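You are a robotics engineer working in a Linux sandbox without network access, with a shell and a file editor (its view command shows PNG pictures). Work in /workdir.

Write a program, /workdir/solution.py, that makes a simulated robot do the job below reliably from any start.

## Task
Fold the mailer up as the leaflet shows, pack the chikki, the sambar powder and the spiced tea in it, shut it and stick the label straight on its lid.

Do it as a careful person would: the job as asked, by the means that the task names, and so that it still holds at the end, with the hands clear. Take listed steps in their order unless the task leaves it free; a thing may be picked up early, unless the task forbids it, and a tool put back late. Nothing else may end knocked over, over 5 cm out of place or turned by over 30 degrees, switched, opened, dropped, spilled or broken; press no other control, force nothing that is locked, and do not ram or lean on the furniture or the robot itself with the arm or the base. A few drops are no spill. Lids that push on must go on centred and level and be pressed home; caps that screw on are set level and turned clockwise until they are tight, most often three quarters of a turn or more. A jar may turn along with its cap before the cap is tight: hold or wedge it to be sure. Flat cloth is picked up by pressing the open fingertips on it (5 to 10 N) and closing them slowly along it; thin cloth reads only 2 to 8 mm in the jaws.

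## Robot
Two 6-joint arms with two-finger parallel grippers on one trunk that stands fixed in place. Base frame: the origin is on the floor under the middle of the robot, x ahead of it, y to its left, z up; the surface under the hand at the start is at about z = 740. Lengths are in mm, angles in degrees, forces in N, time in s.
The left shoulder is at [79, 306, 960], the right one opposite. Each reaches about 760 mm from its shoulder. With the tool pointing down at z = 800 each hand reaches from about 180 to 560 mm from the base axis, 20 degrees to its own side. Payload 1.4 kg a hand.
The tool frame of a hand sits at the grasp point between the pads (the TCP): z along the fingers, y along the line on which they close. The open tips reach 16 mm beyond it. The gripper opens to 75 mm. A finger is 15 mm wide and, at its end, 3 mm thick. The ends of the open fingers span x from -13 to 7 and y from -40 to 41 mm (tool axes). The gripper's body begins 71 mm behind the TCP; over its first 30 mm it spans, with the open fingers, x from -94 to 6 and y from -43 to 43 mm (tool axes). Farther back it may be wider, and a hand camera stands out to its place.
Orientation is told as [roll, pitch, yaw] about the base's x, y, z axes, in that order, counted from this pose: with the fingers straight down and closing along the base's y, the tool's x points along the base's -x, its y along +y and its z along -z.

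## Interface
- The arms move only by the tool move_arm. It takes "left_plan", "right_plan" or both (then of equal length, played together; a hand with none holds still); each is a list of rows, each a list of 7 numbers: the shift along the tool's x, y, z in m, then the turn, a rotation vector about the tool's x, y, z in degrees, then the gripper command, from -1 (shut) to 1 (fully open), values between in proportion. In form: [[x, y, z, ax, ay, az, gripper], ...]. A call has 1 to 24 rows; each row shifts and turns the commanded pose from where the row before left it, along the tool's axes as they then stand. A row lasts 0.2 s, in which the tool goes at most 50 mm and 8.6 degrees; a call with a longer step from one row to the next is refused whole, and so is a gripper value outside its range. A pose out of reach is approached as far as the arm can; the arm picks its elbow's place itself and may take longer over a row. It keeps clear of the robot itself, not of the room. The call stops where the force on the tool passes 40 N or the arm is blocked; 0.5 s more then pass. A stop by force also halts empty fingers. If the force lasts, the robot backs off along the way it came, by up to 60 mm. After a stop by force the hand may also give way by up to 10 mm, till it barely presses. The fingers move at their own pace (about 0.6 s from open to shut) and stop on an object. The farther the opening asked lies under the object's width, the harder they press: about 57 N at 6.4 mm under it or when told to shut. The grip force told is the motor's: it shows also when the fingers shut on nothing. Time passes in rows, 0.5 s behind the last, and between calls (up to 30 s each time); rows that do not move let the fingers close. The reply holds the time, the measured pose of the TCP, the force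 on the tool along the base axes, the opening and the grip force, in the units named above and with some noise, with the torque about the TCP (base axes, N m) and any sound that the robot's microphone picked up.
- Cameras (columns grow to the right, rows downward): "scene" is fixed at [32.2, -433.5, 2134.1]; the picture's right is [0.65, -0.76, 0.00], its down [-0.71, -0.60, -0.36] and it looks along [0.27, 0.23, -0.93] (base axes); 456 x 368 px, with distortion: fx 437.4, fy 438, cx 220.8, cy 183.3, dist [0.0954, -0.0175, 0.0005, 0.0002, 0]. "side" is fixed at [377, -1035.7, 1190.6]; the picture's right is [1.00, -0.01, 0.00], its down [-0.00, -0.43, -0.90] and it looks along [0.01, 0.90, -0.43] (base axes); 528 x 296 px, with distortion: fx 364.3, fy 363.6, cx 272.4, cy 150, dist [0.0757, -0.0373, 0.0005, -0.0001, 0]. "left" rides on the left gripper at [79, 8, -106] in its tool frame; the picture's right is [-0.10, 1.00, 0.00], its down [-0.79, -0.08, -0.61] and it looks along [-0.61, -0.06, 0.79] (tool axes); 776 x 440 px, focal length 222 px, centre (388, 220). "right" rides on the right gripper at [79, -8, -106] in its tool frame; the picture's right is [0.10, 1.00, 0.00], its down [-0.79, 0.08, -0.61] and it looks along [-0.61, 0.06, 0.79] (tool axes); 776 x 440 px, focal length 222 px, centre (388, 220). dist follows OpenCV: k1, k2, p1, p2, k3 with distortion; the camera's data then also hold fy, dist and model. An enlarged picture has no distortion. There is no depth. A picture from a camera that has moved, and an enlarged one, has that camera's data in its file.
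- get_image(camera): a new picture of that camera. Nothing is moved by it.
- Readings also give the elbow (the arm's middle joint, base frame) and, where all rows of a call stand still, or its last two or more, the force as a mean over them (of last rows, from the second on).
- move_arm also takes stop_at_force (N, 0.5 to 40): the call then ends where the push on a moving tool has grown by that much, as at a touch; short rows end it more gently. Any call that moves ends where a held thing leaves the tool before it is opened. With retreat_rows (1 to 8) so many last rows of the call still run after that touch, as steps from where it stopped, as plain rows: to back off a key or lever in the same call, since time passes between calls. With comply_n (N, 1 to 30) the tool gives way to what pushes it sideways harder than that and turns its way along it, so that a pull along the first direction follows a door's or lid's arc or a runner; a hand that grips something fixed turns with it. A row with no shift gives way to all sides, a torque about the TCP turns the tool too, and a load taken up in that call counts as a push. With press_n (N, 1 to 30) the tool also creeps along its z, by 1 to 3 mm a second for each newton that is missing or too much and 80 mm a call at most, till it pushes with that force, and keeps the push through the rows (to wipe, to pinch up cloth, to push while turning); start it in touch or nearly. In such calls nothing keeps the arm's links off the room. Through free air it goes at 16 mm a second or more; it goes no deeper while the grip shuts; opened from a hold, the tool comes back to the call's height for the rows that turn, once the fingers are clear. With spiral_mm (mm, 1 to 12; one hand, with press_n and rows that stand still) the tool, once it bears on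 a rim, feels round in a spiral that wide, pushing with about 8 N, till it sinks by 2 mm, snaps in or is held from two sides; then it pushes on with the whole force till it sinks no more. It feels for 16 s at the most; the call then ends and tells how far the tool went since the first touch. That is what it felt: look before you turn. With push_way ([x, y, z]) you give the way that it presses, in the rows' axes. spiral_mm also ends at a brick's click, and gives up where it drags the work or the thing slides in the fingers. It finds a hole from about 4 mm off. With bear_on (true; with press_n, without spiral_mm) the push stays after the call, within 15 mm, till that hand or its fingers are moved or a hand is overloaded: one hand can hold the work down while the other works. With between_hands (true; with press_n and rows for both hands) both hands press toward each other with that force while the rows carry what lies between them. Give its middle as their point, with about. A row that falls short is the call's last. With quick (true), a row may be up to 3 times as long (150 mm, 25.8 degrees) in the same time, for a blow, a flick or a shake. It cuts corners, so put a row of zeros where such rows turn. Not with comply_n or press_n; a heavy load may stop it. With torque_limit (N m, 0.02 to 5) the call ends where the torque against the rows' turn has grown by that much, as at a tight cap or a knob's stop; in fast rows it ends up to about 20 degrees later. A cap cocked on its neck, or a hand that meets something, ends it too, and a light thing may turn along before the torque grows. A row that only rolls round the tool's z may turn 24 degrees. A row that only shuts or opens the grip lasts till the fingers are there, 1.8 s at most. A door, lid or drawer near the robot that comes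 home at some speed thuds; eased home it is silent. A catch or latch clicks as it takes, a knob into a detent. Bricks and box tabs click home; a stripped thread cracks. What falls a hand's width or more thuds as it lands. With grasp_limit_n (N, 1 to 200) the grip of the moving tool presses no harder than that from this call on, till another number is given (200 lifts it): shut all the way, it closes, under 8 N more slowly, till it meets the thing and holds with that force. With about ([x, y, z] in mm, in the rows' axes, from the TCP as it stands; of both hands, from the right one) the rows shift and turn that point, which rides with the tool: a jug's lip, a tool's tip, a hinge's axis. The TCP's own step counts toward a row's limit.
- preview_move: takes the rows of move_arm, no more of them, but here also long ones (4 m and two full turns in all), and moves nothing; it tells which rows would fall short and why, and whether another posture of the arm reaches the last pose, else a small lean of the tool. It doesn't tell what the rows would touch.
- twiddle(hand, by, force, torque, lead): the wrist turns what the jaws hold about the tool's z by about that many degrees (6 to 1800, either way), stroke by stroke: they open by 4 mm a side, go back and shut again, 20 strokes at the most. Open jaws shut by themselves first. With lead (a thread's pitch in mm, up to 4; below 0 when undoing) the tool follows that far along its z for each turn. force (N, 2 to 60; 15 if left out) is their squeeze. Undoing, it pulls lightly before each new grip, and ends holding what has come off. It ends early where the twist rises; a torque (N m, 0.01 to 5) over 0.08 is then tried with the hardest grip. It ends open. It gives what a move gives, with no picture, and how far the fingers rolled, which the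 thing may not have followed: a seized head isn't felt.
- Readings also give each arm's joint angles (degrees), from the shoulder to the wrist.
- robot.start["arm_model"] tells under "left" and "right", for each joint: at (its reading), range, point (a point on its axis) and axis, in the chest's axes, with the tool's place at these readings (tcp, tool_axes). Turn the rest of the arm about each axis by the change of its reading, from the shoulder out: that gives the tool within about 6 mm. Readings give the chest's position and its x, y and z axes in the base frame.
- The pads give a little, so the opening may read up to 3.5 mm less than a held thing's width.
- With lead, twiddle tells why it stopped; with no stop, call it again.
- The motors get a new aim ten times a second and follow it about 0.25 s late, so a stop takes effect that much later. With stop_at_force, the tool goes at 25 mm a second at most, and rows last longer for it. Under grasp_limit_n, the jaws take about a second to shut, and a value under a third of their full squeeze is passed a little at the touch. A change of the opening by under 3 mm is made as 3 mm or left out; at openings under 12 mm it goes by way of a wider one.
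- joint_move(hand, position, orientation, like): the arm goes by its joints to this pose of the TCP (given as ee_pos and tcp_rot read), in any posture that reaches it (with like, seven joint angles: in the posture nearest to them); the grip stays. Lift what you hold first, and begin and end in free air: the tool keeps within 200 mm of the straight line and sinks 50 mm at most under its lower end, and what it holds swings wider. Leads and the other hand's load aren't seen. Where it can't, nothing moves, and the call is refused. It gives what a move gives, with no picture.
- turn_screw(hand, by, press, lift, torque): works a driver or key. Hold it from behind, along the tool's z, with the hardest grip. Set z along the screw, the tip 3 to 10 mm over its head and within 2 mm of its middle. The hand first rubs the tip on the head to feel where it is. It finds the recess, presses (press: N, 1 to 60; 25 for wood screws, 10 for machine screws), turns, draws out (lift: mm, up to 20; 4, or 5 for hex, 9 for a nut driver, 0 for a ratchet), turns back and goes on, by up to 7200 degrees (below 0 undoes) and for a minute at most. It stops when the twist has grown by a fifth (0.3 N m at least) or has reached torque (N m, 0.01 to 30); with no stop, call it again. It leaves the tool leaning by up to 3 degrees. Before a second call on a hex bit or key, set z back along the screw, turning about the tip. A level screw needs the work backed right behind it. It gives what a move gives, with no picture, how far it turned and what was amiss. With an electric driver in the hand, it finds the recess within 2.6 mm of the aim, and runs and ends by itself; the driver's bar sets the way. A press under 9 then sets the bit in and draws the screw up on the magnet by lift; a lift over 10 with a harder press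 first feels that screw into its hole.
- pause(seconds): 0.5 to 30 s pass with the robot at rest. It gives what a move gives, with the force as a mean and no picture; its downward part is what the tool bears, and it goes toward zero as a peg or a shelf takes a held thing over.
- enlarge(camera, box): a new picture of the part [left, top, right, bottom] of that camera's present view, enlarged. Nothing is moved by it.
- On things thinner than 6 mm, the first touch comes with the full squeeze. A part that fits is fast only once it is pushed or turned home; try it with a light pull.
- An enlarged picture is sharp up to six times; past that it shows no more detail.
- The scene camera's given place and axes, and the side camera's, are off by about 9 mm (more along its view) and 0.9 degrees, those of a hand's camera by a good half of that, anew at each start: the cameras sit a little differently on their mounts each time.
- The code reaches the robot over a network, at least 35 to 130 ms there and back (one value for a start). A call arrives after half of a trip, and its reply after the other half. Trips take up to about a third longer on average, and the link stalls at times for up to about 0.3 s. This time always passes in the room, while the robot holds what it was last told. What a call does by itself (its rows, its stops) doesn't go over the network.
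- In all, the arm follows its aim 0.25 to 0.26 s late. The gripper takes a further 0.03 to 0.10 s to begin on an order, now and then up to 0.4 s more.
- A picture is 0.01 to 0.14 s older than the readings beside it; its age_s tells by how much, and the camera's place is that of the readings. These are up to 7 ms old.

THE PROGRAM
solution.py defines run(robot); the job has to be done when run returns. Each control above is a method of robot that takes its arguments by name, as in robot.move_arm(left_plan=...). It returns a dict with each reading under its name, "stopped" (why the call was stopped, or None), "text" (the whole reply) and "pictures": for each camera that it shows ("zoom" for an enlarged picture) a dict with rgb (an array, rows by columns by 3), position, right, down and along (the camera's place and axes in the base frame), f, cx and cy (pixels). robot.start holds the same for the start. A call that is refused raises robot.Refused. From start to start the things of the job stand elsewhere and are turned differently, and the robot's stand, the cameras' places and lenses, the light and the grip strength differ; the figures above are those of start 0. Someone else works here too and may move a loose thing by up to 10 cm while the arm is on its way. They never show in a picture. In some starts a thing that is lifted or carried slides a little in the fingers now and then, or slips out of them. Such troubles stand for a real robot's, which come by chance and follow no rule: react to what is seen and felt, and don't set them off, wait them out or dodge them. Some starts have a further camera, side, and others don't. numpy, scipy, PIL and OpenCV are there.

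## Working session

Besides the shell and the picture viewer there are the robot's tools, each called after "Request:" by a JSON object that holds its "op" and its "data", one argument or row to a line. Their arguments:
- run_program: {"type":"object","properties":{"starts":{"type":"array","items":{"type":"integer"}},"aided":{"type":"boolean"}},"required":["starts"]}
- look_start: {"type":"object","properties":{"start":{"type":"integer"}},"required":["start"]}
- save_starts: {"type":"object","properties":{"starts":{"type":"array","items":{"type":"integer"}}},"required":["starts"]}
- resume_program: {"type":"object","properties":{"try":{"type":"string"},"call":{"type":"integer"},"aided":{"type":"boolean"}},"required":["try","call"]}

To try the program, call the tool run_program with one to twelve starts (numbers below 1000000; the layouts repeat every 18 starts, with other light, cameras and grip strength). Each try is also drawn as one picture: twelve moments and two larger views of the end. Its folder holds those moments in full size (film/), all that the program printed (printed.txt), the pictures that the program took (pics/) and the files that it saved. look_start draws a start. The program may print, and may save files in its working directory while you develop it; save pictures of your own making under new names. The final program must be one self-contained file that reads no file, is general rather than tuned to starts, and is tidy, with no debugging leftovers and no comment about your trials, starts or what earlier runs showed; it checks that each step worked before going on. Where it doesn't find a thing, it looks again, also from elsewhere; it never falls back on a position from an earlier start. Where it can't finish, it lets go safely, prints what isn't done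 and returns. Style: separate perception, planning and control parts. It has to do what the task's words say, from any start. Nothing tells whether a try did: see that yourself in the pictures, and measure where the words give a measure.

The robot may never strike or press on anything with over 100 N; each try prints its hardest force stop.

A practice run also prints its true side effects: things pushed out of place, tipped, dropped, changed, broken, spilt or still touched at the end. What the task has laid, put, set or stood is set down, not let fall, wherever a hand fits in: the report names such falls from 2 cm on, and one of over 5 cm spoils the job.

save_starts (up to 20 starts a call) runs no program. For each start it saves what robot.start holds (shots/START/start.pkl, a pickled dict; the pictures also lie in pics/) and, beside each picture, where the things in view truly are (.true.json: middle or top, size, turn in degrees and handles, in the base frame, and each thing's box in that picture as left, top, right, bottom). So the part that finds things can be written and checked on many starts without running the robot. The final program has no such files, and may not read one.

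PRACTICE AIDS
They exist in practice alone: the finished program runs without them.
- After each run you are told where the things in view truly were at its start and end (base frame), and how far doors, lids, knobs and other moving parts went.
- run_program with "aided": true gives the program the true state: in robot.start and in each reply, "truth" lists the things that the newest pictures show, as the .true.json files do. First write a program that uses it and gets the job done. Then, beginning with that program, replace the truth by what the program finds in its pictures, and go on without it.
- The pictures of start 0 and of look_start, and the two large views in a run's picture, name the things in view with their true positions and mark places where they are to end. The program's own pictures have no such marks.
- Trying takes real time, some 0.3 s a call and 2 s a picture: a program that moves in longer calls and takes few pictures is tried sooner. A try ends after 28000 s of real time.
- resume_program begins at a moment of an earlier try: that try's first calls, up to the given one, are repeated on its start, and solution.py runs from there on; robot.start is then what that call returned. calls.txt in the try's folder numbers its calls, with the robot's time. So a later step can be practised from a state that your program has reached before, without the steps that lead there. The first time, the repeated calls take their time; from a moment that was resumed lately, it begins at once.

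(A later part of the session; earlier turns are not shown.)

View /workdir/runs/099_start119/film.png

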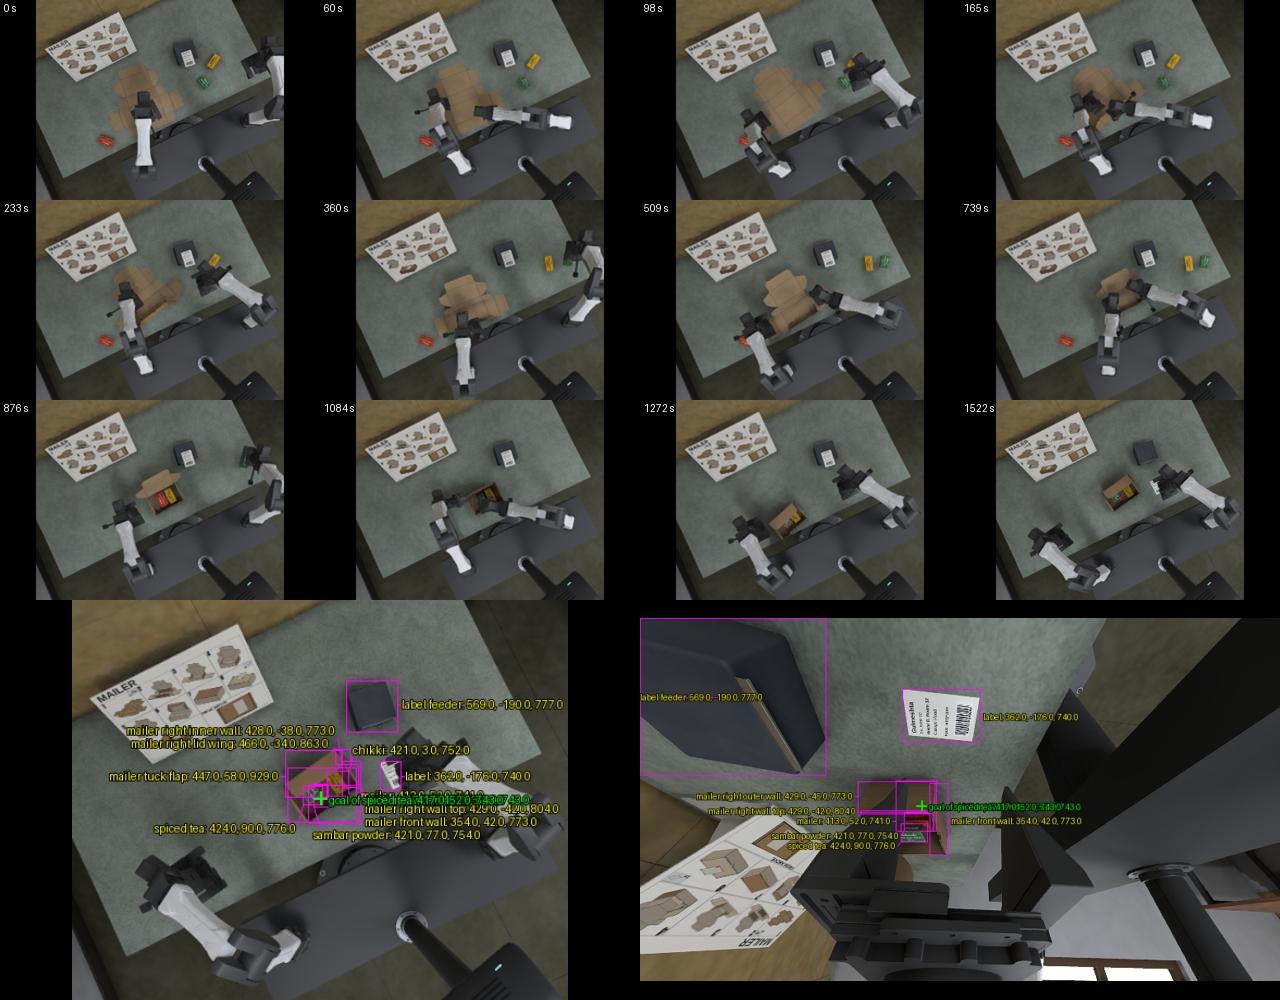

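View /workdir/runs/099_start122/film.png

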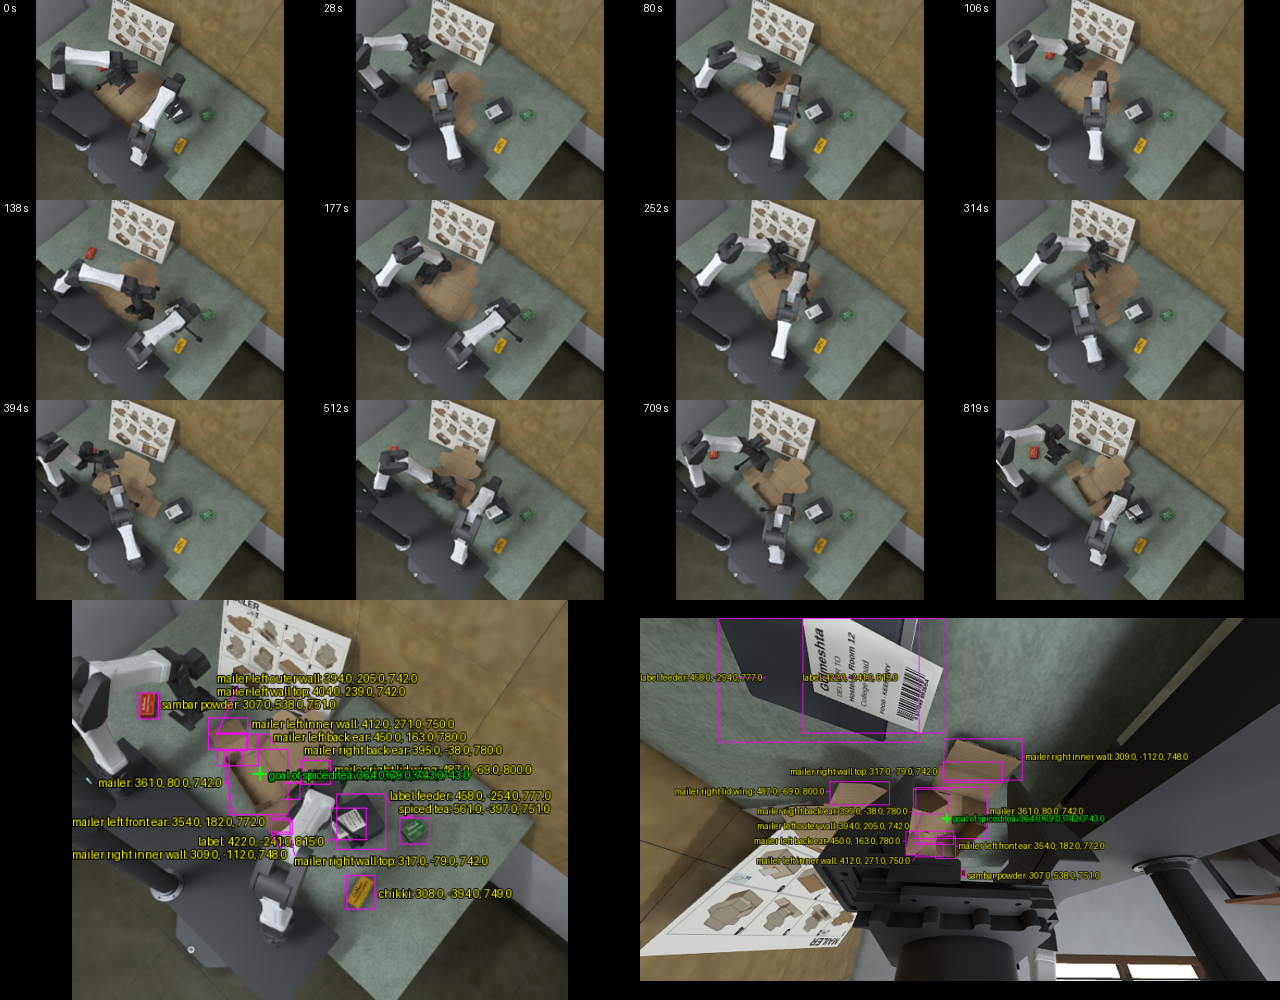

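```bash
cd /workdir; ls; cat parts/62_walls*; cat parts/46_layout*
```

```text
__pycache__
build.sh
dev
dev_v2
log.txt
parts
parts_v1
parts_v10
parts_v11
parts_v2
parts_v3
parts_v4
parts_v5
parts_v6
parts_v7
parts_v8
parts_v9
pics
runs
shots
solution.py
solution_v10.py
solution_v11.py
start0
viz


# ============================================================================
# Control: folding the walls
# ============================================================================

def rolled(angles, side):
    return angles["outer", side] > 82 and sum(angles[name] for name in strip(side)) > 255


def seated(side):
    return {**dict(zip(strip(side), (90, 85, 95))), **dict.fromkeys(ears(side), 89.5)}


def sprung(side):
    """The shape of a rolled side wall whose tabs haven't held."""
    return dict(zip(strip(side) + ears(side), (51, 44, 63, 85, 72)))


def start_panel(crew, name):
    """Bends a flat panel so far that a finger gets at it."""
    lever = crew.engage(make_room(crew, *levers(*crew.hands, crew.angles, name)))
    hand, aim, wide, tight, force = lever.hand, lever.aim, lever.span + 8, lever.span - 14, 20
    crew.approach(hand, lambda: aim(0, wide, wide, up=30))
    for squeeze in (14, 15, 17):
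        crew.go(hand, aim(0, wide, wide, up=10), gain=vec(0.7, 0.7, 0))
        require(crew.miss(hand, aim(0, wide, wide, up=10))[2] < 12, "the hand doesn't come down")
        crew.go(hand, aim(0, wide, wide), aim(0, wide, wide, 6, pinning=0), aim(0, wide, wide, force, pinning=0.6),
                step=4)
        crew.go(hand, *[aim(0, lever.span, tight, force, pinning=0.7, pull=3)] * 6, grasp_limit_n=squeeze)
        if abs(hand.gap - lever.span + 0.5) < 3.5 or squeeze > 16:
            break
        crew.insist(hand, aim(0, lever.span, hand.gap + 4, 6), aim(0, wide, wide, up=4), step=20)
        lever.rest, force = lever.rest + 0.7, force + 2  # the pinning finger has slid, or the other one has stuck
    require(hand.gap > lever.span - 8, "the fingers shut on nothing")
    span, tilts, hand.trim = hand.gap, np.linspace(0, lever.top, int(lever.top / 3) + 2)[1:], np.zeros(3)
    shares = np.interp(tilts, (30, 45), (1, 0.85))
    way = [aim(tilt, span, tight, force * share, pull=lever.pull * share) for tilt, share in zip(tilts, shares)]
    crew.strain(hand, aim(0, span, tight, force, pinning=0.8, pull=lever.pull), *way)
    crew.wait(lever.hold)
    tilt, free = lever.top / 2 + 4, min(hand.gap + 10, 75)
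    crew.go(hand, aim(tilt, span, tight, force, pull=lever.pull / 2), aim(tilt, span, free, 0.7 * force),
            aim(tilt, span, free, 6), step=20, may_stop=True)
    crew.insist(hand, aim(tilt, span, free, up=8), aim(0, span, free, up=60), step=20)
    expected = dict.fromkeys([name] + ["base"] * (name == "back"), 0.3 * (lever.top - 7))
    crew.scene.expect({lever.panel.parent: 0} if name[0] == "inner" else {}, 1, 5)
    unhook = (lambda: free_finger(crew, hand, aim(0, span, free, up=3))) if name == "back" else None
    crew.inspect(hand, expected, 7, crew.short_of(expected), unhook)


def base_holder(crew, hand):
    return Press(hand, crew.angles, [(-hand.sign * x, y, CARD) for x in (10, 40) for y in (-15, 15)], ["table", "base"])


def free_finger(crew, hand, down):
    """A fingertip wedged in a slit has lifted the blank: it is put down again, and held while that hand leaves."""
    up, holder = crew.here(hand), base_holder(crew, crew.other(hand))
    crew.insist(hand, down, step=15)
    hand.hold = base_holder(crew, hand)  # so that it isn't sent out of the other one's way
    crew.choose(holder, hand.balls())
    crew.take_hold(holder, 12)
    hand.hold = None
    crew.insist(hand, up, step=10)
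    crew.release(holder.hand)
    crew.scene.expect({}, 0, 8)


def fold_front(crew):
    hand, angles = crew.right, crew.angles
    holder = Press(crew.left, angles, [(x, 85, CARD) for x in (-20, -50)], ["table"] + NAMES,
                   [stance(180, lean) for lean in (-40, -30, -20)], 75)
    push = crew.engage(make_room(crew, PushOver(hand, angles)), holder)

    def at_edge(drive=0, load=0.0, out=0, up=0):
        return push.aim(angles["front"], min(push.WIDTH * sind(angles["front"]), 22), drive, load, out, up)

    def driving(angle):
        over = np.interp(angle, (50, 90), (min(push.WIDTH * sind(start), 22), 18))
        return push.aim(angle, over, np.interp(angle, (10, 30, 60, 90), (6, 4, 1, 0)))

    crew.approach(hand, lambda: at_edge(out=14, up=40))
    start = angles["front"]
    crew.go(hand, at_edge(out=12, up=10), gain=0.8)
    crew.go(hand, at_edge(out=12), at_edge(out=12).pressing(2), step=5)
    if start < 40:
        crew.go(hand, at_edge().but(push=(0, 3, -2)), at_edge(5, 0.3), step=4)
    stops = [start] + [angle for angle in (30, 50, 70, 90, 108, 122, 133, 142) if angle > start + 5] + [push.top] * 3
    for a, b in zip(stops, stops[1:]):
        crew.go(hand, *map(driving, np.linspace(a, b, 5)[1:]), gain=0.6)
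    crew.wait(5)
    crew.ease_off(hand, *[push.aim(90 + (push.top - 90) * part, 18, 0, part) for part in np.linspace(1, 0, 5)])
    crew.go(hand, push.aim(80, 18, 0, 0), push.aim(80, 18, 0, 0, up=50))
    crew.scene.expect({("front ear", side): -10 for side in SIDES}, 8)
    expected = {"front": spring_back(push.TOP)}
    crew.inspect(hand, expected, 6, crew.short_of(expected))


def fold_back(crew):
    scene, angles = crew.scene, crew.angles
    lift = make_room(crew, *[LiftBack(hand, angles) for hand in crew.hands])
    hand, bias = lift.hand, 0.0
    crew.engage(lift, Straddle(crew.other(hand), angles), 16)

    def lead(start, end, slant, load=1.0, gain=0.7):
        """Leads the wall to a shape, sees with the other hand's camera how far it falls short, and tells that."""
        nonlocal bias
        aims = [lift.aim(shape, slant, 0, load) for shape in np.linspace(start, end, 5)[1:]]
        blocked = crew.strain(hand, *aims)
        require(hand.gap > 1, "the wing has slipped out")
        if blocked:
            return 0
        back, lid = (placed(name, lift.shape(*end))[:3, 2] for name in ("back", "lid"))
        twist = turn_of(crew.local(hand.tcp)[:3, :3] @ aims[-1].rotation.T)[0]
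        felt = end[0] + np.degrees((crew.miss(hand, aims[-1]) - lid * np.radians(twist) * 48) @ back / 62.7)
        scene.expect_lid(felt + bias, end[0] + end[1] + twist, {lift.wing: end[2], "front": 93, "base": 0})
        if scene.look(crew.other(hand)):
            bias = angles["back"] - felt
        hand.trim = (hand.trim + gain * back * np.radians(end[0] - angles["back"]) * 62.7).clip(-18, 18)
        return end[0] - angles["back"]

    scene.expect({name: angles[name] for name in ("back", "lid")}, 5)
    crew.approach(hand, lambda: lift.ready(55).moved(EZ * 10))
    crew.go(hand, lift.ready(44), gain=0.8)
    crew.go(hand, lift.ready(), gain=0.8)
    now, slant = (angles["back"], angles["lid"], lift.FOLD), lift.variant[0]
    for index, shapes in enumerate(lift.lifts):
        if index:
            crew.wait(2)
            hand.trim *= 0.3
            lead(now, (spring_back(now[0]) + 2, now[1] / 2, lift.FOLD), slant, 0.2, 0)
            now, hand.trim = (angles["back"] - 2, angles["lid"], lift.FOLD), np.zeros(3)
            slants = np.r_[slant, np.linspace(slant, lift.variant[index], 5), lift.variant[index]]
            crew.go(hand, *[lift.aim(now, each, 14, 0) for each in slants])
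        slant = lift.variant[index]
        crew.grip(hand, lift.aim(now, slant, 0, 0), rows=3)
        for shape in shapes:
            short, now = lead(now, shape, slant), shape
    if short > 3:
        lead(now, now, slant)
    crew.wait(5)
    way = np.linspace((*now, 1), (*lift.END, 0), 8)[1:]
    crew.ease_off(hand, *[lift.aim(each[:3], slant, 0, each[3]) for each in way])
    crew.insist(hand, *[lift.aim(lift.END, slant, 34, 0)] * 3, lift.aim(lift.END, slant, 34, 0, 50))
    scene.expect({lift.wing: 10, "front": crew.before["front"]}, 6)
    crew.inspect(hand, {"back": lift.END[0] - 4, "lid": lift.END[1]})


def fold_ear(crew, hand, name):
    side, angles = -hand.sign, crew.angles
    holder = Press(crew.other(hand), angles, [(-side * 140, y, CARD) for y in (-40, 0, 40)], ["table"] + strip(-side))
    fold = crew.engage(make_room(crew, EarFold(hand, angles, name)), holder)
    top = fold.variant[2]
    more = shortfall(angles[name], top)

    def bent(angle, gap=0, out=0):
        return fold.aim(gap, out, fold.shape(angle))

    crew.approach(hand, lambda: fold.ready(26, 50), [{name: angles[name] + off} for off in (-26, -13, 13)])
    crew.go(hand, fold.ready(26, 35), gain=0.8)
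    crew.go(hand, fold.ready(26), gain=0.5, step=20)
    crew.grip(hand, fold.ready(0), rows=3)
    crew.go(hand, *map(bent, np.linspace(fold.start(), top, 22)[1:]), turn=7)
    require(hand.gap > 1, "the ear has slipped out")
    axis = placed(fold.wall, fold.shape(0))[:3, :3] @ PANELS[name].axis
    lag = turn_of(bent(top).rotation @ crew.local(hand.tcp)[:3, :3].T) @ axis
    if np.linalg.norm(crew.miss(hand, bent(top))) < 8:
        crew.go(hand, *[bent(top + lag.clip(0, 6) + more)] * 3)
    crew.wait(4)
    rest = spring_back(top) + 2
    crew.go(hand, *map(bent, np.linspace(top, rest, 9)[1:]), turn=7)
    crew.insist(hand, *[bent(rest, 22)] * 3, bent(rest, 22, 50))
    crew.inspect(hand, {name: rest}, 5)


def side_holder(crew, hand, rolling):
    """How the other hand holds the mailer while this one works on its side wall."""
    other, side, angles = crew.other(hand), -hand.sign, crew.angles
    if rolled(angles, -side):
        return WallGrip(other, angles), 12
    if rolling:
        return EarGrip(other, angles, ("back ear", -side)), 8
    return base_holder(crew, other), 17


def scoop_up(crew, scoop):
    """Gets a finger under a side strip that lies almost flat, and lifts its end."""
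    hand = scoop.hand
    crew.approach(hand, lambda: scoop.under(255, 40))
    low = np.clip(30 * sind(crew.angles["inner", scoop.side]) - 1.5, 2.5, 6)  # half way between table and card
    crew.go(hand, scoop.under(245, 12), gain=0.8)
    crew.go(hand, scoop.under(240, low), gain=0.6)
    deepest, held = scoop.under(218, low), scoop.aim(scoop.shape(*scoop.WAY[0]))
    crew.go(hand, deepest.but(push=-EX * scoop.side), step=6)
    crew.go(hand, *[deepest.toward(held, part) for part in (0.25, 0.5, 0.75)])
    crew.grip(hand, held, rows=3)


def pinch_up(crew, scoop):
    """Takes a side strip whose end stands off the table already."""
    hand = scoop.hand
    crew.approach(hand, lambda: scoop.aim(scoop.now(), 34, 50))
    crew.go(hand, scoop.aim(scoop.now(), 34, 32), gain=0.8)
    crew.go(hand, scoop.aim(scoop.now(), 34), gain=0.5)
    crew.grip(hand, scoop.aim(scoop.now()), rows=3)


def raise_side(crew, hand):
    scoop = Scoop(hand, crew.angles)
    roll = Roll(hand, {**crew.angles, **scoop.shape(*scoop.END)})
    move_for(crew, [[scoop], [roll], [side_holder(crew, hand, True)[0]]], 0.45)
    crew.engage(scoop, *side_holder(crew, hand, False))

    def way(a, b):
        return [scoop.aim(scoop.shape(*each)) for each in np.linspace(a, b, 5)[1:]]

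    (pinch_up if scoop.aim(scoop.now()).place[2] > 28 else scoop_up)(crew, scoop)
    for a, b in zip(scoop.WAY, scoop.WAY[1:]):
        crew.go(hand, *way(a, b), gain=0.5, step=20)
    require(hand.gap > 1, "the wall has slipped out")
    crew.wait(3)
    crew.go(hand, *way(scoop.WAY[-1], scoop.END), step=20)
    rest = scoop.shape(*scoop.END)
    crew.insist(hand, *[scoop.aim(rest, 25)] * 3, scoop.aim(rest, 25, 45))
    crew.inspect(hand, rest, 7)


def roll_side(crew, hand):
    roll, (holder, force) = Roll(hand, crew.angles), side_holder(crew, hand, True)
    move_for(crew, [[roll], [holder]], 0.45)
    crew.engage(roll, holder, force)
    crew.approach(hand, lambda: roll.ready(25))
    crew.keep_upright(crew.other(hand))
    crew.go(hand, roll.ready(12), gain=0.8)
    clicks, way = crew.motion.clicks, roll.way()
    crew.doubts[roll.side] = sprung(roll.side)
    for each in way[:-1]:
        gain = 0.5 if each[0] < 110 else vec(0, 0, 0.5 * (each[0] < 140))
        stop = crew.insist(hand, roll.aim(*each), gain=gain, step=10)
        require(not stop, stop)
    shut = roll.aim(*way[-1]).on_point((0, 0, 16)).but(gap=0).pressing(0)
    for up in (4, 9):
        crew.insist(hand, *[shut.moved(EZ * up)] * 4)
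        if hand.gap < 11:
            break
        crew.insist(hand, *[shut.moved(EZ * 9).but(gap=hand.gap + 6)] * 2)  # the tabs have jammed on the base
    require(5 < hand.gap < 11, "the wall isn't between the fingers")
    draw_tabs_in(crew, hand, shut.moved(crew.miss(hand, shut) * (0, 1, 1) - hand.trim * (0, 1, 1)), 7, clicks)
    for squeeze in (None, 9, 12):
        if squeeze:
            crew.attempt("tucking a side wall in", lambda: tuck_side(crew, hand, squeeze, clicks))
        if rolled(crew.angles, roll.side) or crew.motion.clicks > clicks:
            crew.attempt("pressing a side wall home", lambda: seat_side(crew, hand))
        if crew.motion.clicks >= clicks + 2 or not rolled(crew.angles, roll.side):
            break
    if crew.motion.clicks > clicks:
        del crew.doubts[roll.side]
        crew.scene.lock(seated(roll.side))


def draw_tabs_in(crew, hand, shut, squeeze, clicks):
    """The fingers hold the rolled wall lightly and slide down on it, which takes its inner side along."""
    crew.insist(hand, *[shut.pressing(2)] * 6, grasp_limit_n=squeeze)
    if hand.squeeze > squeeze + 9:  # too hard a grip holds the tabs beside their slots
        crew.insist(hand, *[shut.but(gap=hand.gap + 4)] * 2)
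        crew.insist(hand, *[shut.pressing(2)] * 7, grasp_limit_n=squeeze + 1)
    height = crew.miss(hand, shut)[2]
    for force in (8, 13, 17, 21, 25):
        if crew.motion.clicks < clicks + 2 and crew.miss(hand, shut)[2] > height - 6:
            crew.insist(hand, *[shut.pressing(force)] * 2)
    crew.wait(2)
    crew.withdraw(hand, 80)
    crew.inspect(hand, seated(-hand.sign), 4)


def tuck_side(crew, hand, squeeze, clicks):
    """Takes a rolled wall whose tabs stand beside their slots between the fingers again."""
    grip = WallGrip(hand, crew.angles)
    crew.choose(grip, crew.other(hand).balls())
    crew.approach(hand, lambda: grip.aim(32, 50))
    crew.go(hand, grip.aim(32, 32), gain=0.8)
    crew.go(hand, grip.aim(24, -14), gain=0.5, step=20)
    draw_tabs_in(crew, hand, grip.aim(0, -14), squeeze, clicks)


def seat_side(crew, hand):
    """Presses a rolled wall down, so that its tabs click home."""
    side = -hand.sign
    press = Press(hand, crew.angles, [(side * (WALL_X - 1), -10, WALL_TOP)], walls(side))
    crew.choose(press, crew.other(hand).balls())
    crew.take_hold(press, 22)
    crew.release(hand)
    crew.inspect(hand, seated(side), 4)


# ============================================================================
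# Planning: where on the table the work is done, and how things get there
# ============================================================================

AHEAD = pose((370, 0, 0), rot(EZ * -90))  # square before the robot, where most steps have room
PLACES = [((350, 390), (20, -40, 80, 140), (-90, -75)),  # x, y and heading: the usual ones, then for a crowded table
          ((315, 345), (-20, 20, 60, 100), (-105, -90, -60, -45))]
NEAR = 22  # so near its place, the mailer isn't moved
FLAT = dict.fromkeys(NAMES, 0.0)
STARTED = {**FLAT, "front": 13, ("inner", 1): 14, ("inner", -1): 14}
FRONT_UP = {**STARTED, "front": 84, "back": 16, "lid": -16}
WALLS_UP = {**FLAT, **dict.fromkeys(walls(1) + walls(-1) + ["back"], 90)}
LID_UP = {**WALLS_UP, "lid": 3}
WINGS_IN = {**LID_UP, ("wing", 1): 90, ("wing", -1): 90}


def foresee_front_and_back(left, right):
    """The steps that fold these walls, each as the manoeuvres that can do it, with the mailer as it will then be."""
    starts = [levers(left, right, FLAT, name) for name in ("front", "back", ("inner", 1), ("inner", -1))]
    return [[LiftBack(left, FRONT_UP), LiftBack(right, FRONT_UP)], [PushOver(right, STARTED)],
            [Straddle(left, FRONT_UP), Straddle(right, FRONT_UP)], *starts]


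def foresee_sides(left, right, angles):
    """Likewise the steps that fold the ears and the side walls, from these angles on."""
    found, folded = [], {**angles, **dict.fromkeys(ears(1) + ears(-1), 80)}
    for hand in (left, right):
        side = -hand.sign
        found += [EarFold(hand, dict(angles), name) for name in ears(side)]
        found += [Scoop(hand, folded), Roll(hand, {**folded, **strip_shape(side, 52, 16, 14)})]
    return [[each] for each in found + [EarGrip(left, folded, ("back ear", -1))]]


def foresee_lid(left, right, angles):
    """Likewise the steps that close the lid."""
    found = [Shut(right, {**WINGS_IN, "flap": 66}), LidFold(right, WINGS_IN, "flap")]
    for hand in (left, right):
        wing = "wing", -hand.sign
        found += [WingRoll(hand, {**LID_UP, wing: 62}), LidFold(hand, LID_UP, wing)]
    return [[LidRaise(left, dict(angles)), LidRaise(right, dict(angles))]] + [[each] for each in found]


def rim_points(frame, angles):
    """Points along the edges of the mailer's panels."""
    frames = (frame @ all_placed(angles))[BLANK.panel[::4]]
    return np.einsum("nij,nj->ni", frames[:, :3, :3], BLANK.points[::4]) + frames[:, :3, 3]


def elbow_room(frame, angles, blocks):
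    """How far the mailer is from the nearest block."""
    points = np.maximum(rim_points(frame, angles), (-np.inf, -np.inf, frame[2, 3] + 40))
    return min(block.distance(points).min() for block in blocks)


def remoteness(a, b):
    """About how far the mailer's parts go between two poses."""
    change = difference(a, b)
    return np.hypot(np.linalg.norm(change[:2]), 2.6 * change[5])


def choose_place(steps, frame, angles, ground, blocks, depth, bearable):
    """The pose at which these steps have most room; the present one if that is worse by no more than is bearable.

    depth: how far behind the table's edge the middle of the base is to lie.
    """
    def hardship(candidate, limit=np.inf):
        total = (max(depth - ground.inside(apply(candidate, [(-98, 0, 0), (98, 0, 0)])).min(), 0) / 25) ** 2
        total += (max(15 - elbow_room(candidate, angles, blocks), 0) / 15) ** 2
        total += remoteness(frame, candidate) / 1500 + remoteness(AHEAD, candidate) / 500
        for manoeuvres in steps:
            if total < limit:
                ease = best_of(manoeuvres, candidate, blocks)[0]
                total += max(1 - ease, 0) ** 2 + 4 * max(0.35 - ease, 0)
        return total

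    def placed_at(place):
        return pose((*place[:2], frame[2, 3]), rot(EZ * place[2]))

    def consider(place):
        nonlocal best, least
        if not cramped or remoteness(frame, placed_at(place)) > NEAR + 3:
            total = hardship(placed_at(place), least)
            if total < least:
                best, least = place, total

    best, least = vec(*frame[:2, 3], heading(frame[:, 0])), hardship(frame)
    present = least
    if present < bearable + remoteness(AHEAD, frame) / 1000:
        return frame
    cramped = any(best_of(manoeuvres, frame, blocks)[0] < 0.3 for manoeuvres in steps)
    for places in PLACES:
        for place in itertools.product(*places):
            consider(vec(*place))
        for size in (30, 30, 15, 15):
            for way in np.vstack([np.diag((1, 1, 0.3)), -np.diag((1, 1, 0.3))]):
                consider(best + way * size)
        if least < 0.6 or not cramped:
            break
    return frame if present < least + bearable else placed_at(best)


# Corners in the flat blank's outline: where a fingertip sits in each, and the ways it can push there
NOTCHES = [(vec(s * 156, e * 65.5, 0), np.array([(-s, 0, 0), (0, -e, 0)])) for s in SIDES for e in SIDES]
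NOTCHES += [(vec(s * 88.5, 236.5, 0), np.array([(-s, 0, 0), (-0.33 * s, -0.94, 0)])) for s in SIDES]
NOTCHES += [(vec(s * 112, 126, 0), np.array([(-0.57 * s, 0.82, 0), (-0.08 * s, -1, 0)])) for s in SIDES]
NOTCHES += [(vec(0, -116, 0), np.array([(0.7, 0.7, 0), (-0.7, 0.7, 0)]))]


class Nudge(Manoeuvre):
    """A fingertip in a notch of the flat blank, which it pushes along through a move."""

    touched, working = ["table"] + NAMES, 14

    def __init__(self, hand, notch, move):
        super().__init__(hand, FLAT)
        (self.spot, self.ways), self.move = notch, move

    def variants(self):
        return STANCES

    def cost(self):
        return 1.5 * (1 + self.variant[2, 2])

    def place(self, part, back=0):
        return apply(blend(np.eye(4), self.move, part), self.spot - unit(self.ways.sum(0)) * back)

    def aim(self, part, back=0, up=0):
        return touch(self.place(part, back) + EZ * up, self.variant)

    def stages(self):
        return [(Aim(place + EZ * 4, self.variant, 0, (0, 0, 14)), {}) for place in self.places]

    def tabulate(self):
        self.places = [self.place(0, 16), self.place(0.5), self.place(1)]
        return super().tabulate()


def can_push(notches, move):
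    """Whether fingertips in these notches can overcome the blank's friction all through a move."""
    def wrenches(points, forces):
        return np.c_[forces[:, :2], np.cross(points, forces)[:, 2] / 150]

    pushes = np.vstack([wrenches(spot, ways @ rot(EZ * slip)) for spot, ways in notches for slip in (-6, 6)])
    change = difference(np.eye(4), move)
    for part in (0, 1):
        sliding = change[:3] @ rot(change[3:] * part) + np.cross(np.radians(change[3:]), BLANK.inside)
        forces, missing = nnls(pushes.T, wrenches(BLANK.inside, units(sliding)).mean(0))
        if missing > 0.02 or forces.sum() > 2.5:
            return False
    return True


def plan_shove(hands, frame, goal, ground, blocks):
    """The two hands' parts in the shove that gets the flat blank nearest to a goal; None if there is none."""
    shifts = [(0, 0, 0)] + [vec(cosd(way), sind(way), 0) * far for far in (25, 55) for way in range(0, 360, 45)]
    ends = [shifted(blend(frame, goal, part), shift) for part in (1, 0.75, 0.55, 0.4, 0.25) for shift in shifts]
    wanted = min(elbow_room(frame, FLAT, blocks) - 1, elbow_room(goal, FLAT, blocks) - 1, 10)
    for end in sorted(ends, key=lambda each: remoteness(each, goal)):
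        move, way = inverse(frame) @ end, [blend(frame, end, part) for part in (0, 0.25, 0.5, 0.75, 1)]
        if (abs(heading(move[:, 0])) > 62 or remoteness(end, goal) > 0.9 * remoteness(frame, goal)
                or min(elbow_room(each, FLAT, blocks) for each in way) < wanted):
            continue
        usable = [index for index, (spot, _) in enumerate(NOTCHES)
                  if min(ground.inside(apply(each, spot)) for each in way) > 25]
        pairs = [pair for pair in itertools.permutations(usable, 2) if can_push([NOTCHES[i] for i in pair], move)]
        nudges = {(hand, i): Nudge(hand, NOTCHES[i], move) for pair in pairs for hand, i in zip(hands, pair)}
        eases = {key: nudge.choose(frame, blocks) - nudge.cost() for key, nudge in nudges.items()}
        for pair in sorted(pairs, key=lambda pair: -min(eases[key] for key in zip(hands, pair)))[:4]:
            one, other = (nudges[key] for key in zip(hands, pair))
            if min(one.choose(frame, blocks), other.choose(frame, blocks, one.sweep(frame))) > 0.45:
                return one, other
    return None


def needed_ground(ground, frames, angles, balls):
    """How far each cell of the table is from what the mailer and the arms need of it near the top."""
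    taken = np.zeros(ground.bare.shape, np.uint8)
    low = balls[..., 2] - RADII < ground.level + 38
    spots = [(centre, radius + 10) for centre, radius in zip(balls[low], np.broadcast_to(RADII, low.shape)[low])]
    for frame in frames:
        points = np.vstack([rim_points(frame, angles), apply(frame, BLANK.inside[::3])])
        spots += [(point, 16) for point in points]
    for centre, radius in spots:
        cv2.circle(taken, ground.cell(centre)[::-1].tolist(), int(radius / ground.CELL + 0.5), 1, -1)
    return cv2.distanceTransform(1 - taken, cv2.DIST_L2, 5) * ground.CELL


def spare_spots(ground, free, hand, blocks):
    """Poses for a carton on bare table that isn't needed, where this hand reaches it well."""
    reach = ground.points - hand.linkage.foot * (1, 1, 0)
    room = np.min([free - 12, ground.bare - 12, *(block.distance(ground.points + EZ * 5) - 30 for block in blocks)], 0)
    comfort = (np.abs(np.linalg.norm(reach[..., :2], axis=-1) - 340) + 0.3 * np.abs(reach[..., 1])
               + 20 * np.maximum(50 - room, 0) + 5 * np.maximum(260 - ground.points[..., 0], 0))
    spots = []
    for _ in range(3):
        cell = np.unravel_index(comfort.argmin(), comfort.shape)
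        spots += [pose(ground.points[cell] + EZ, rot(EZ * (heading(reach[cell]) + turn))) for turn in (0, 180)]
        comfort[np.linalg.norm(ground.points - ground.points[cell], axis=-1) < 40] = np.inf
    return spots
```

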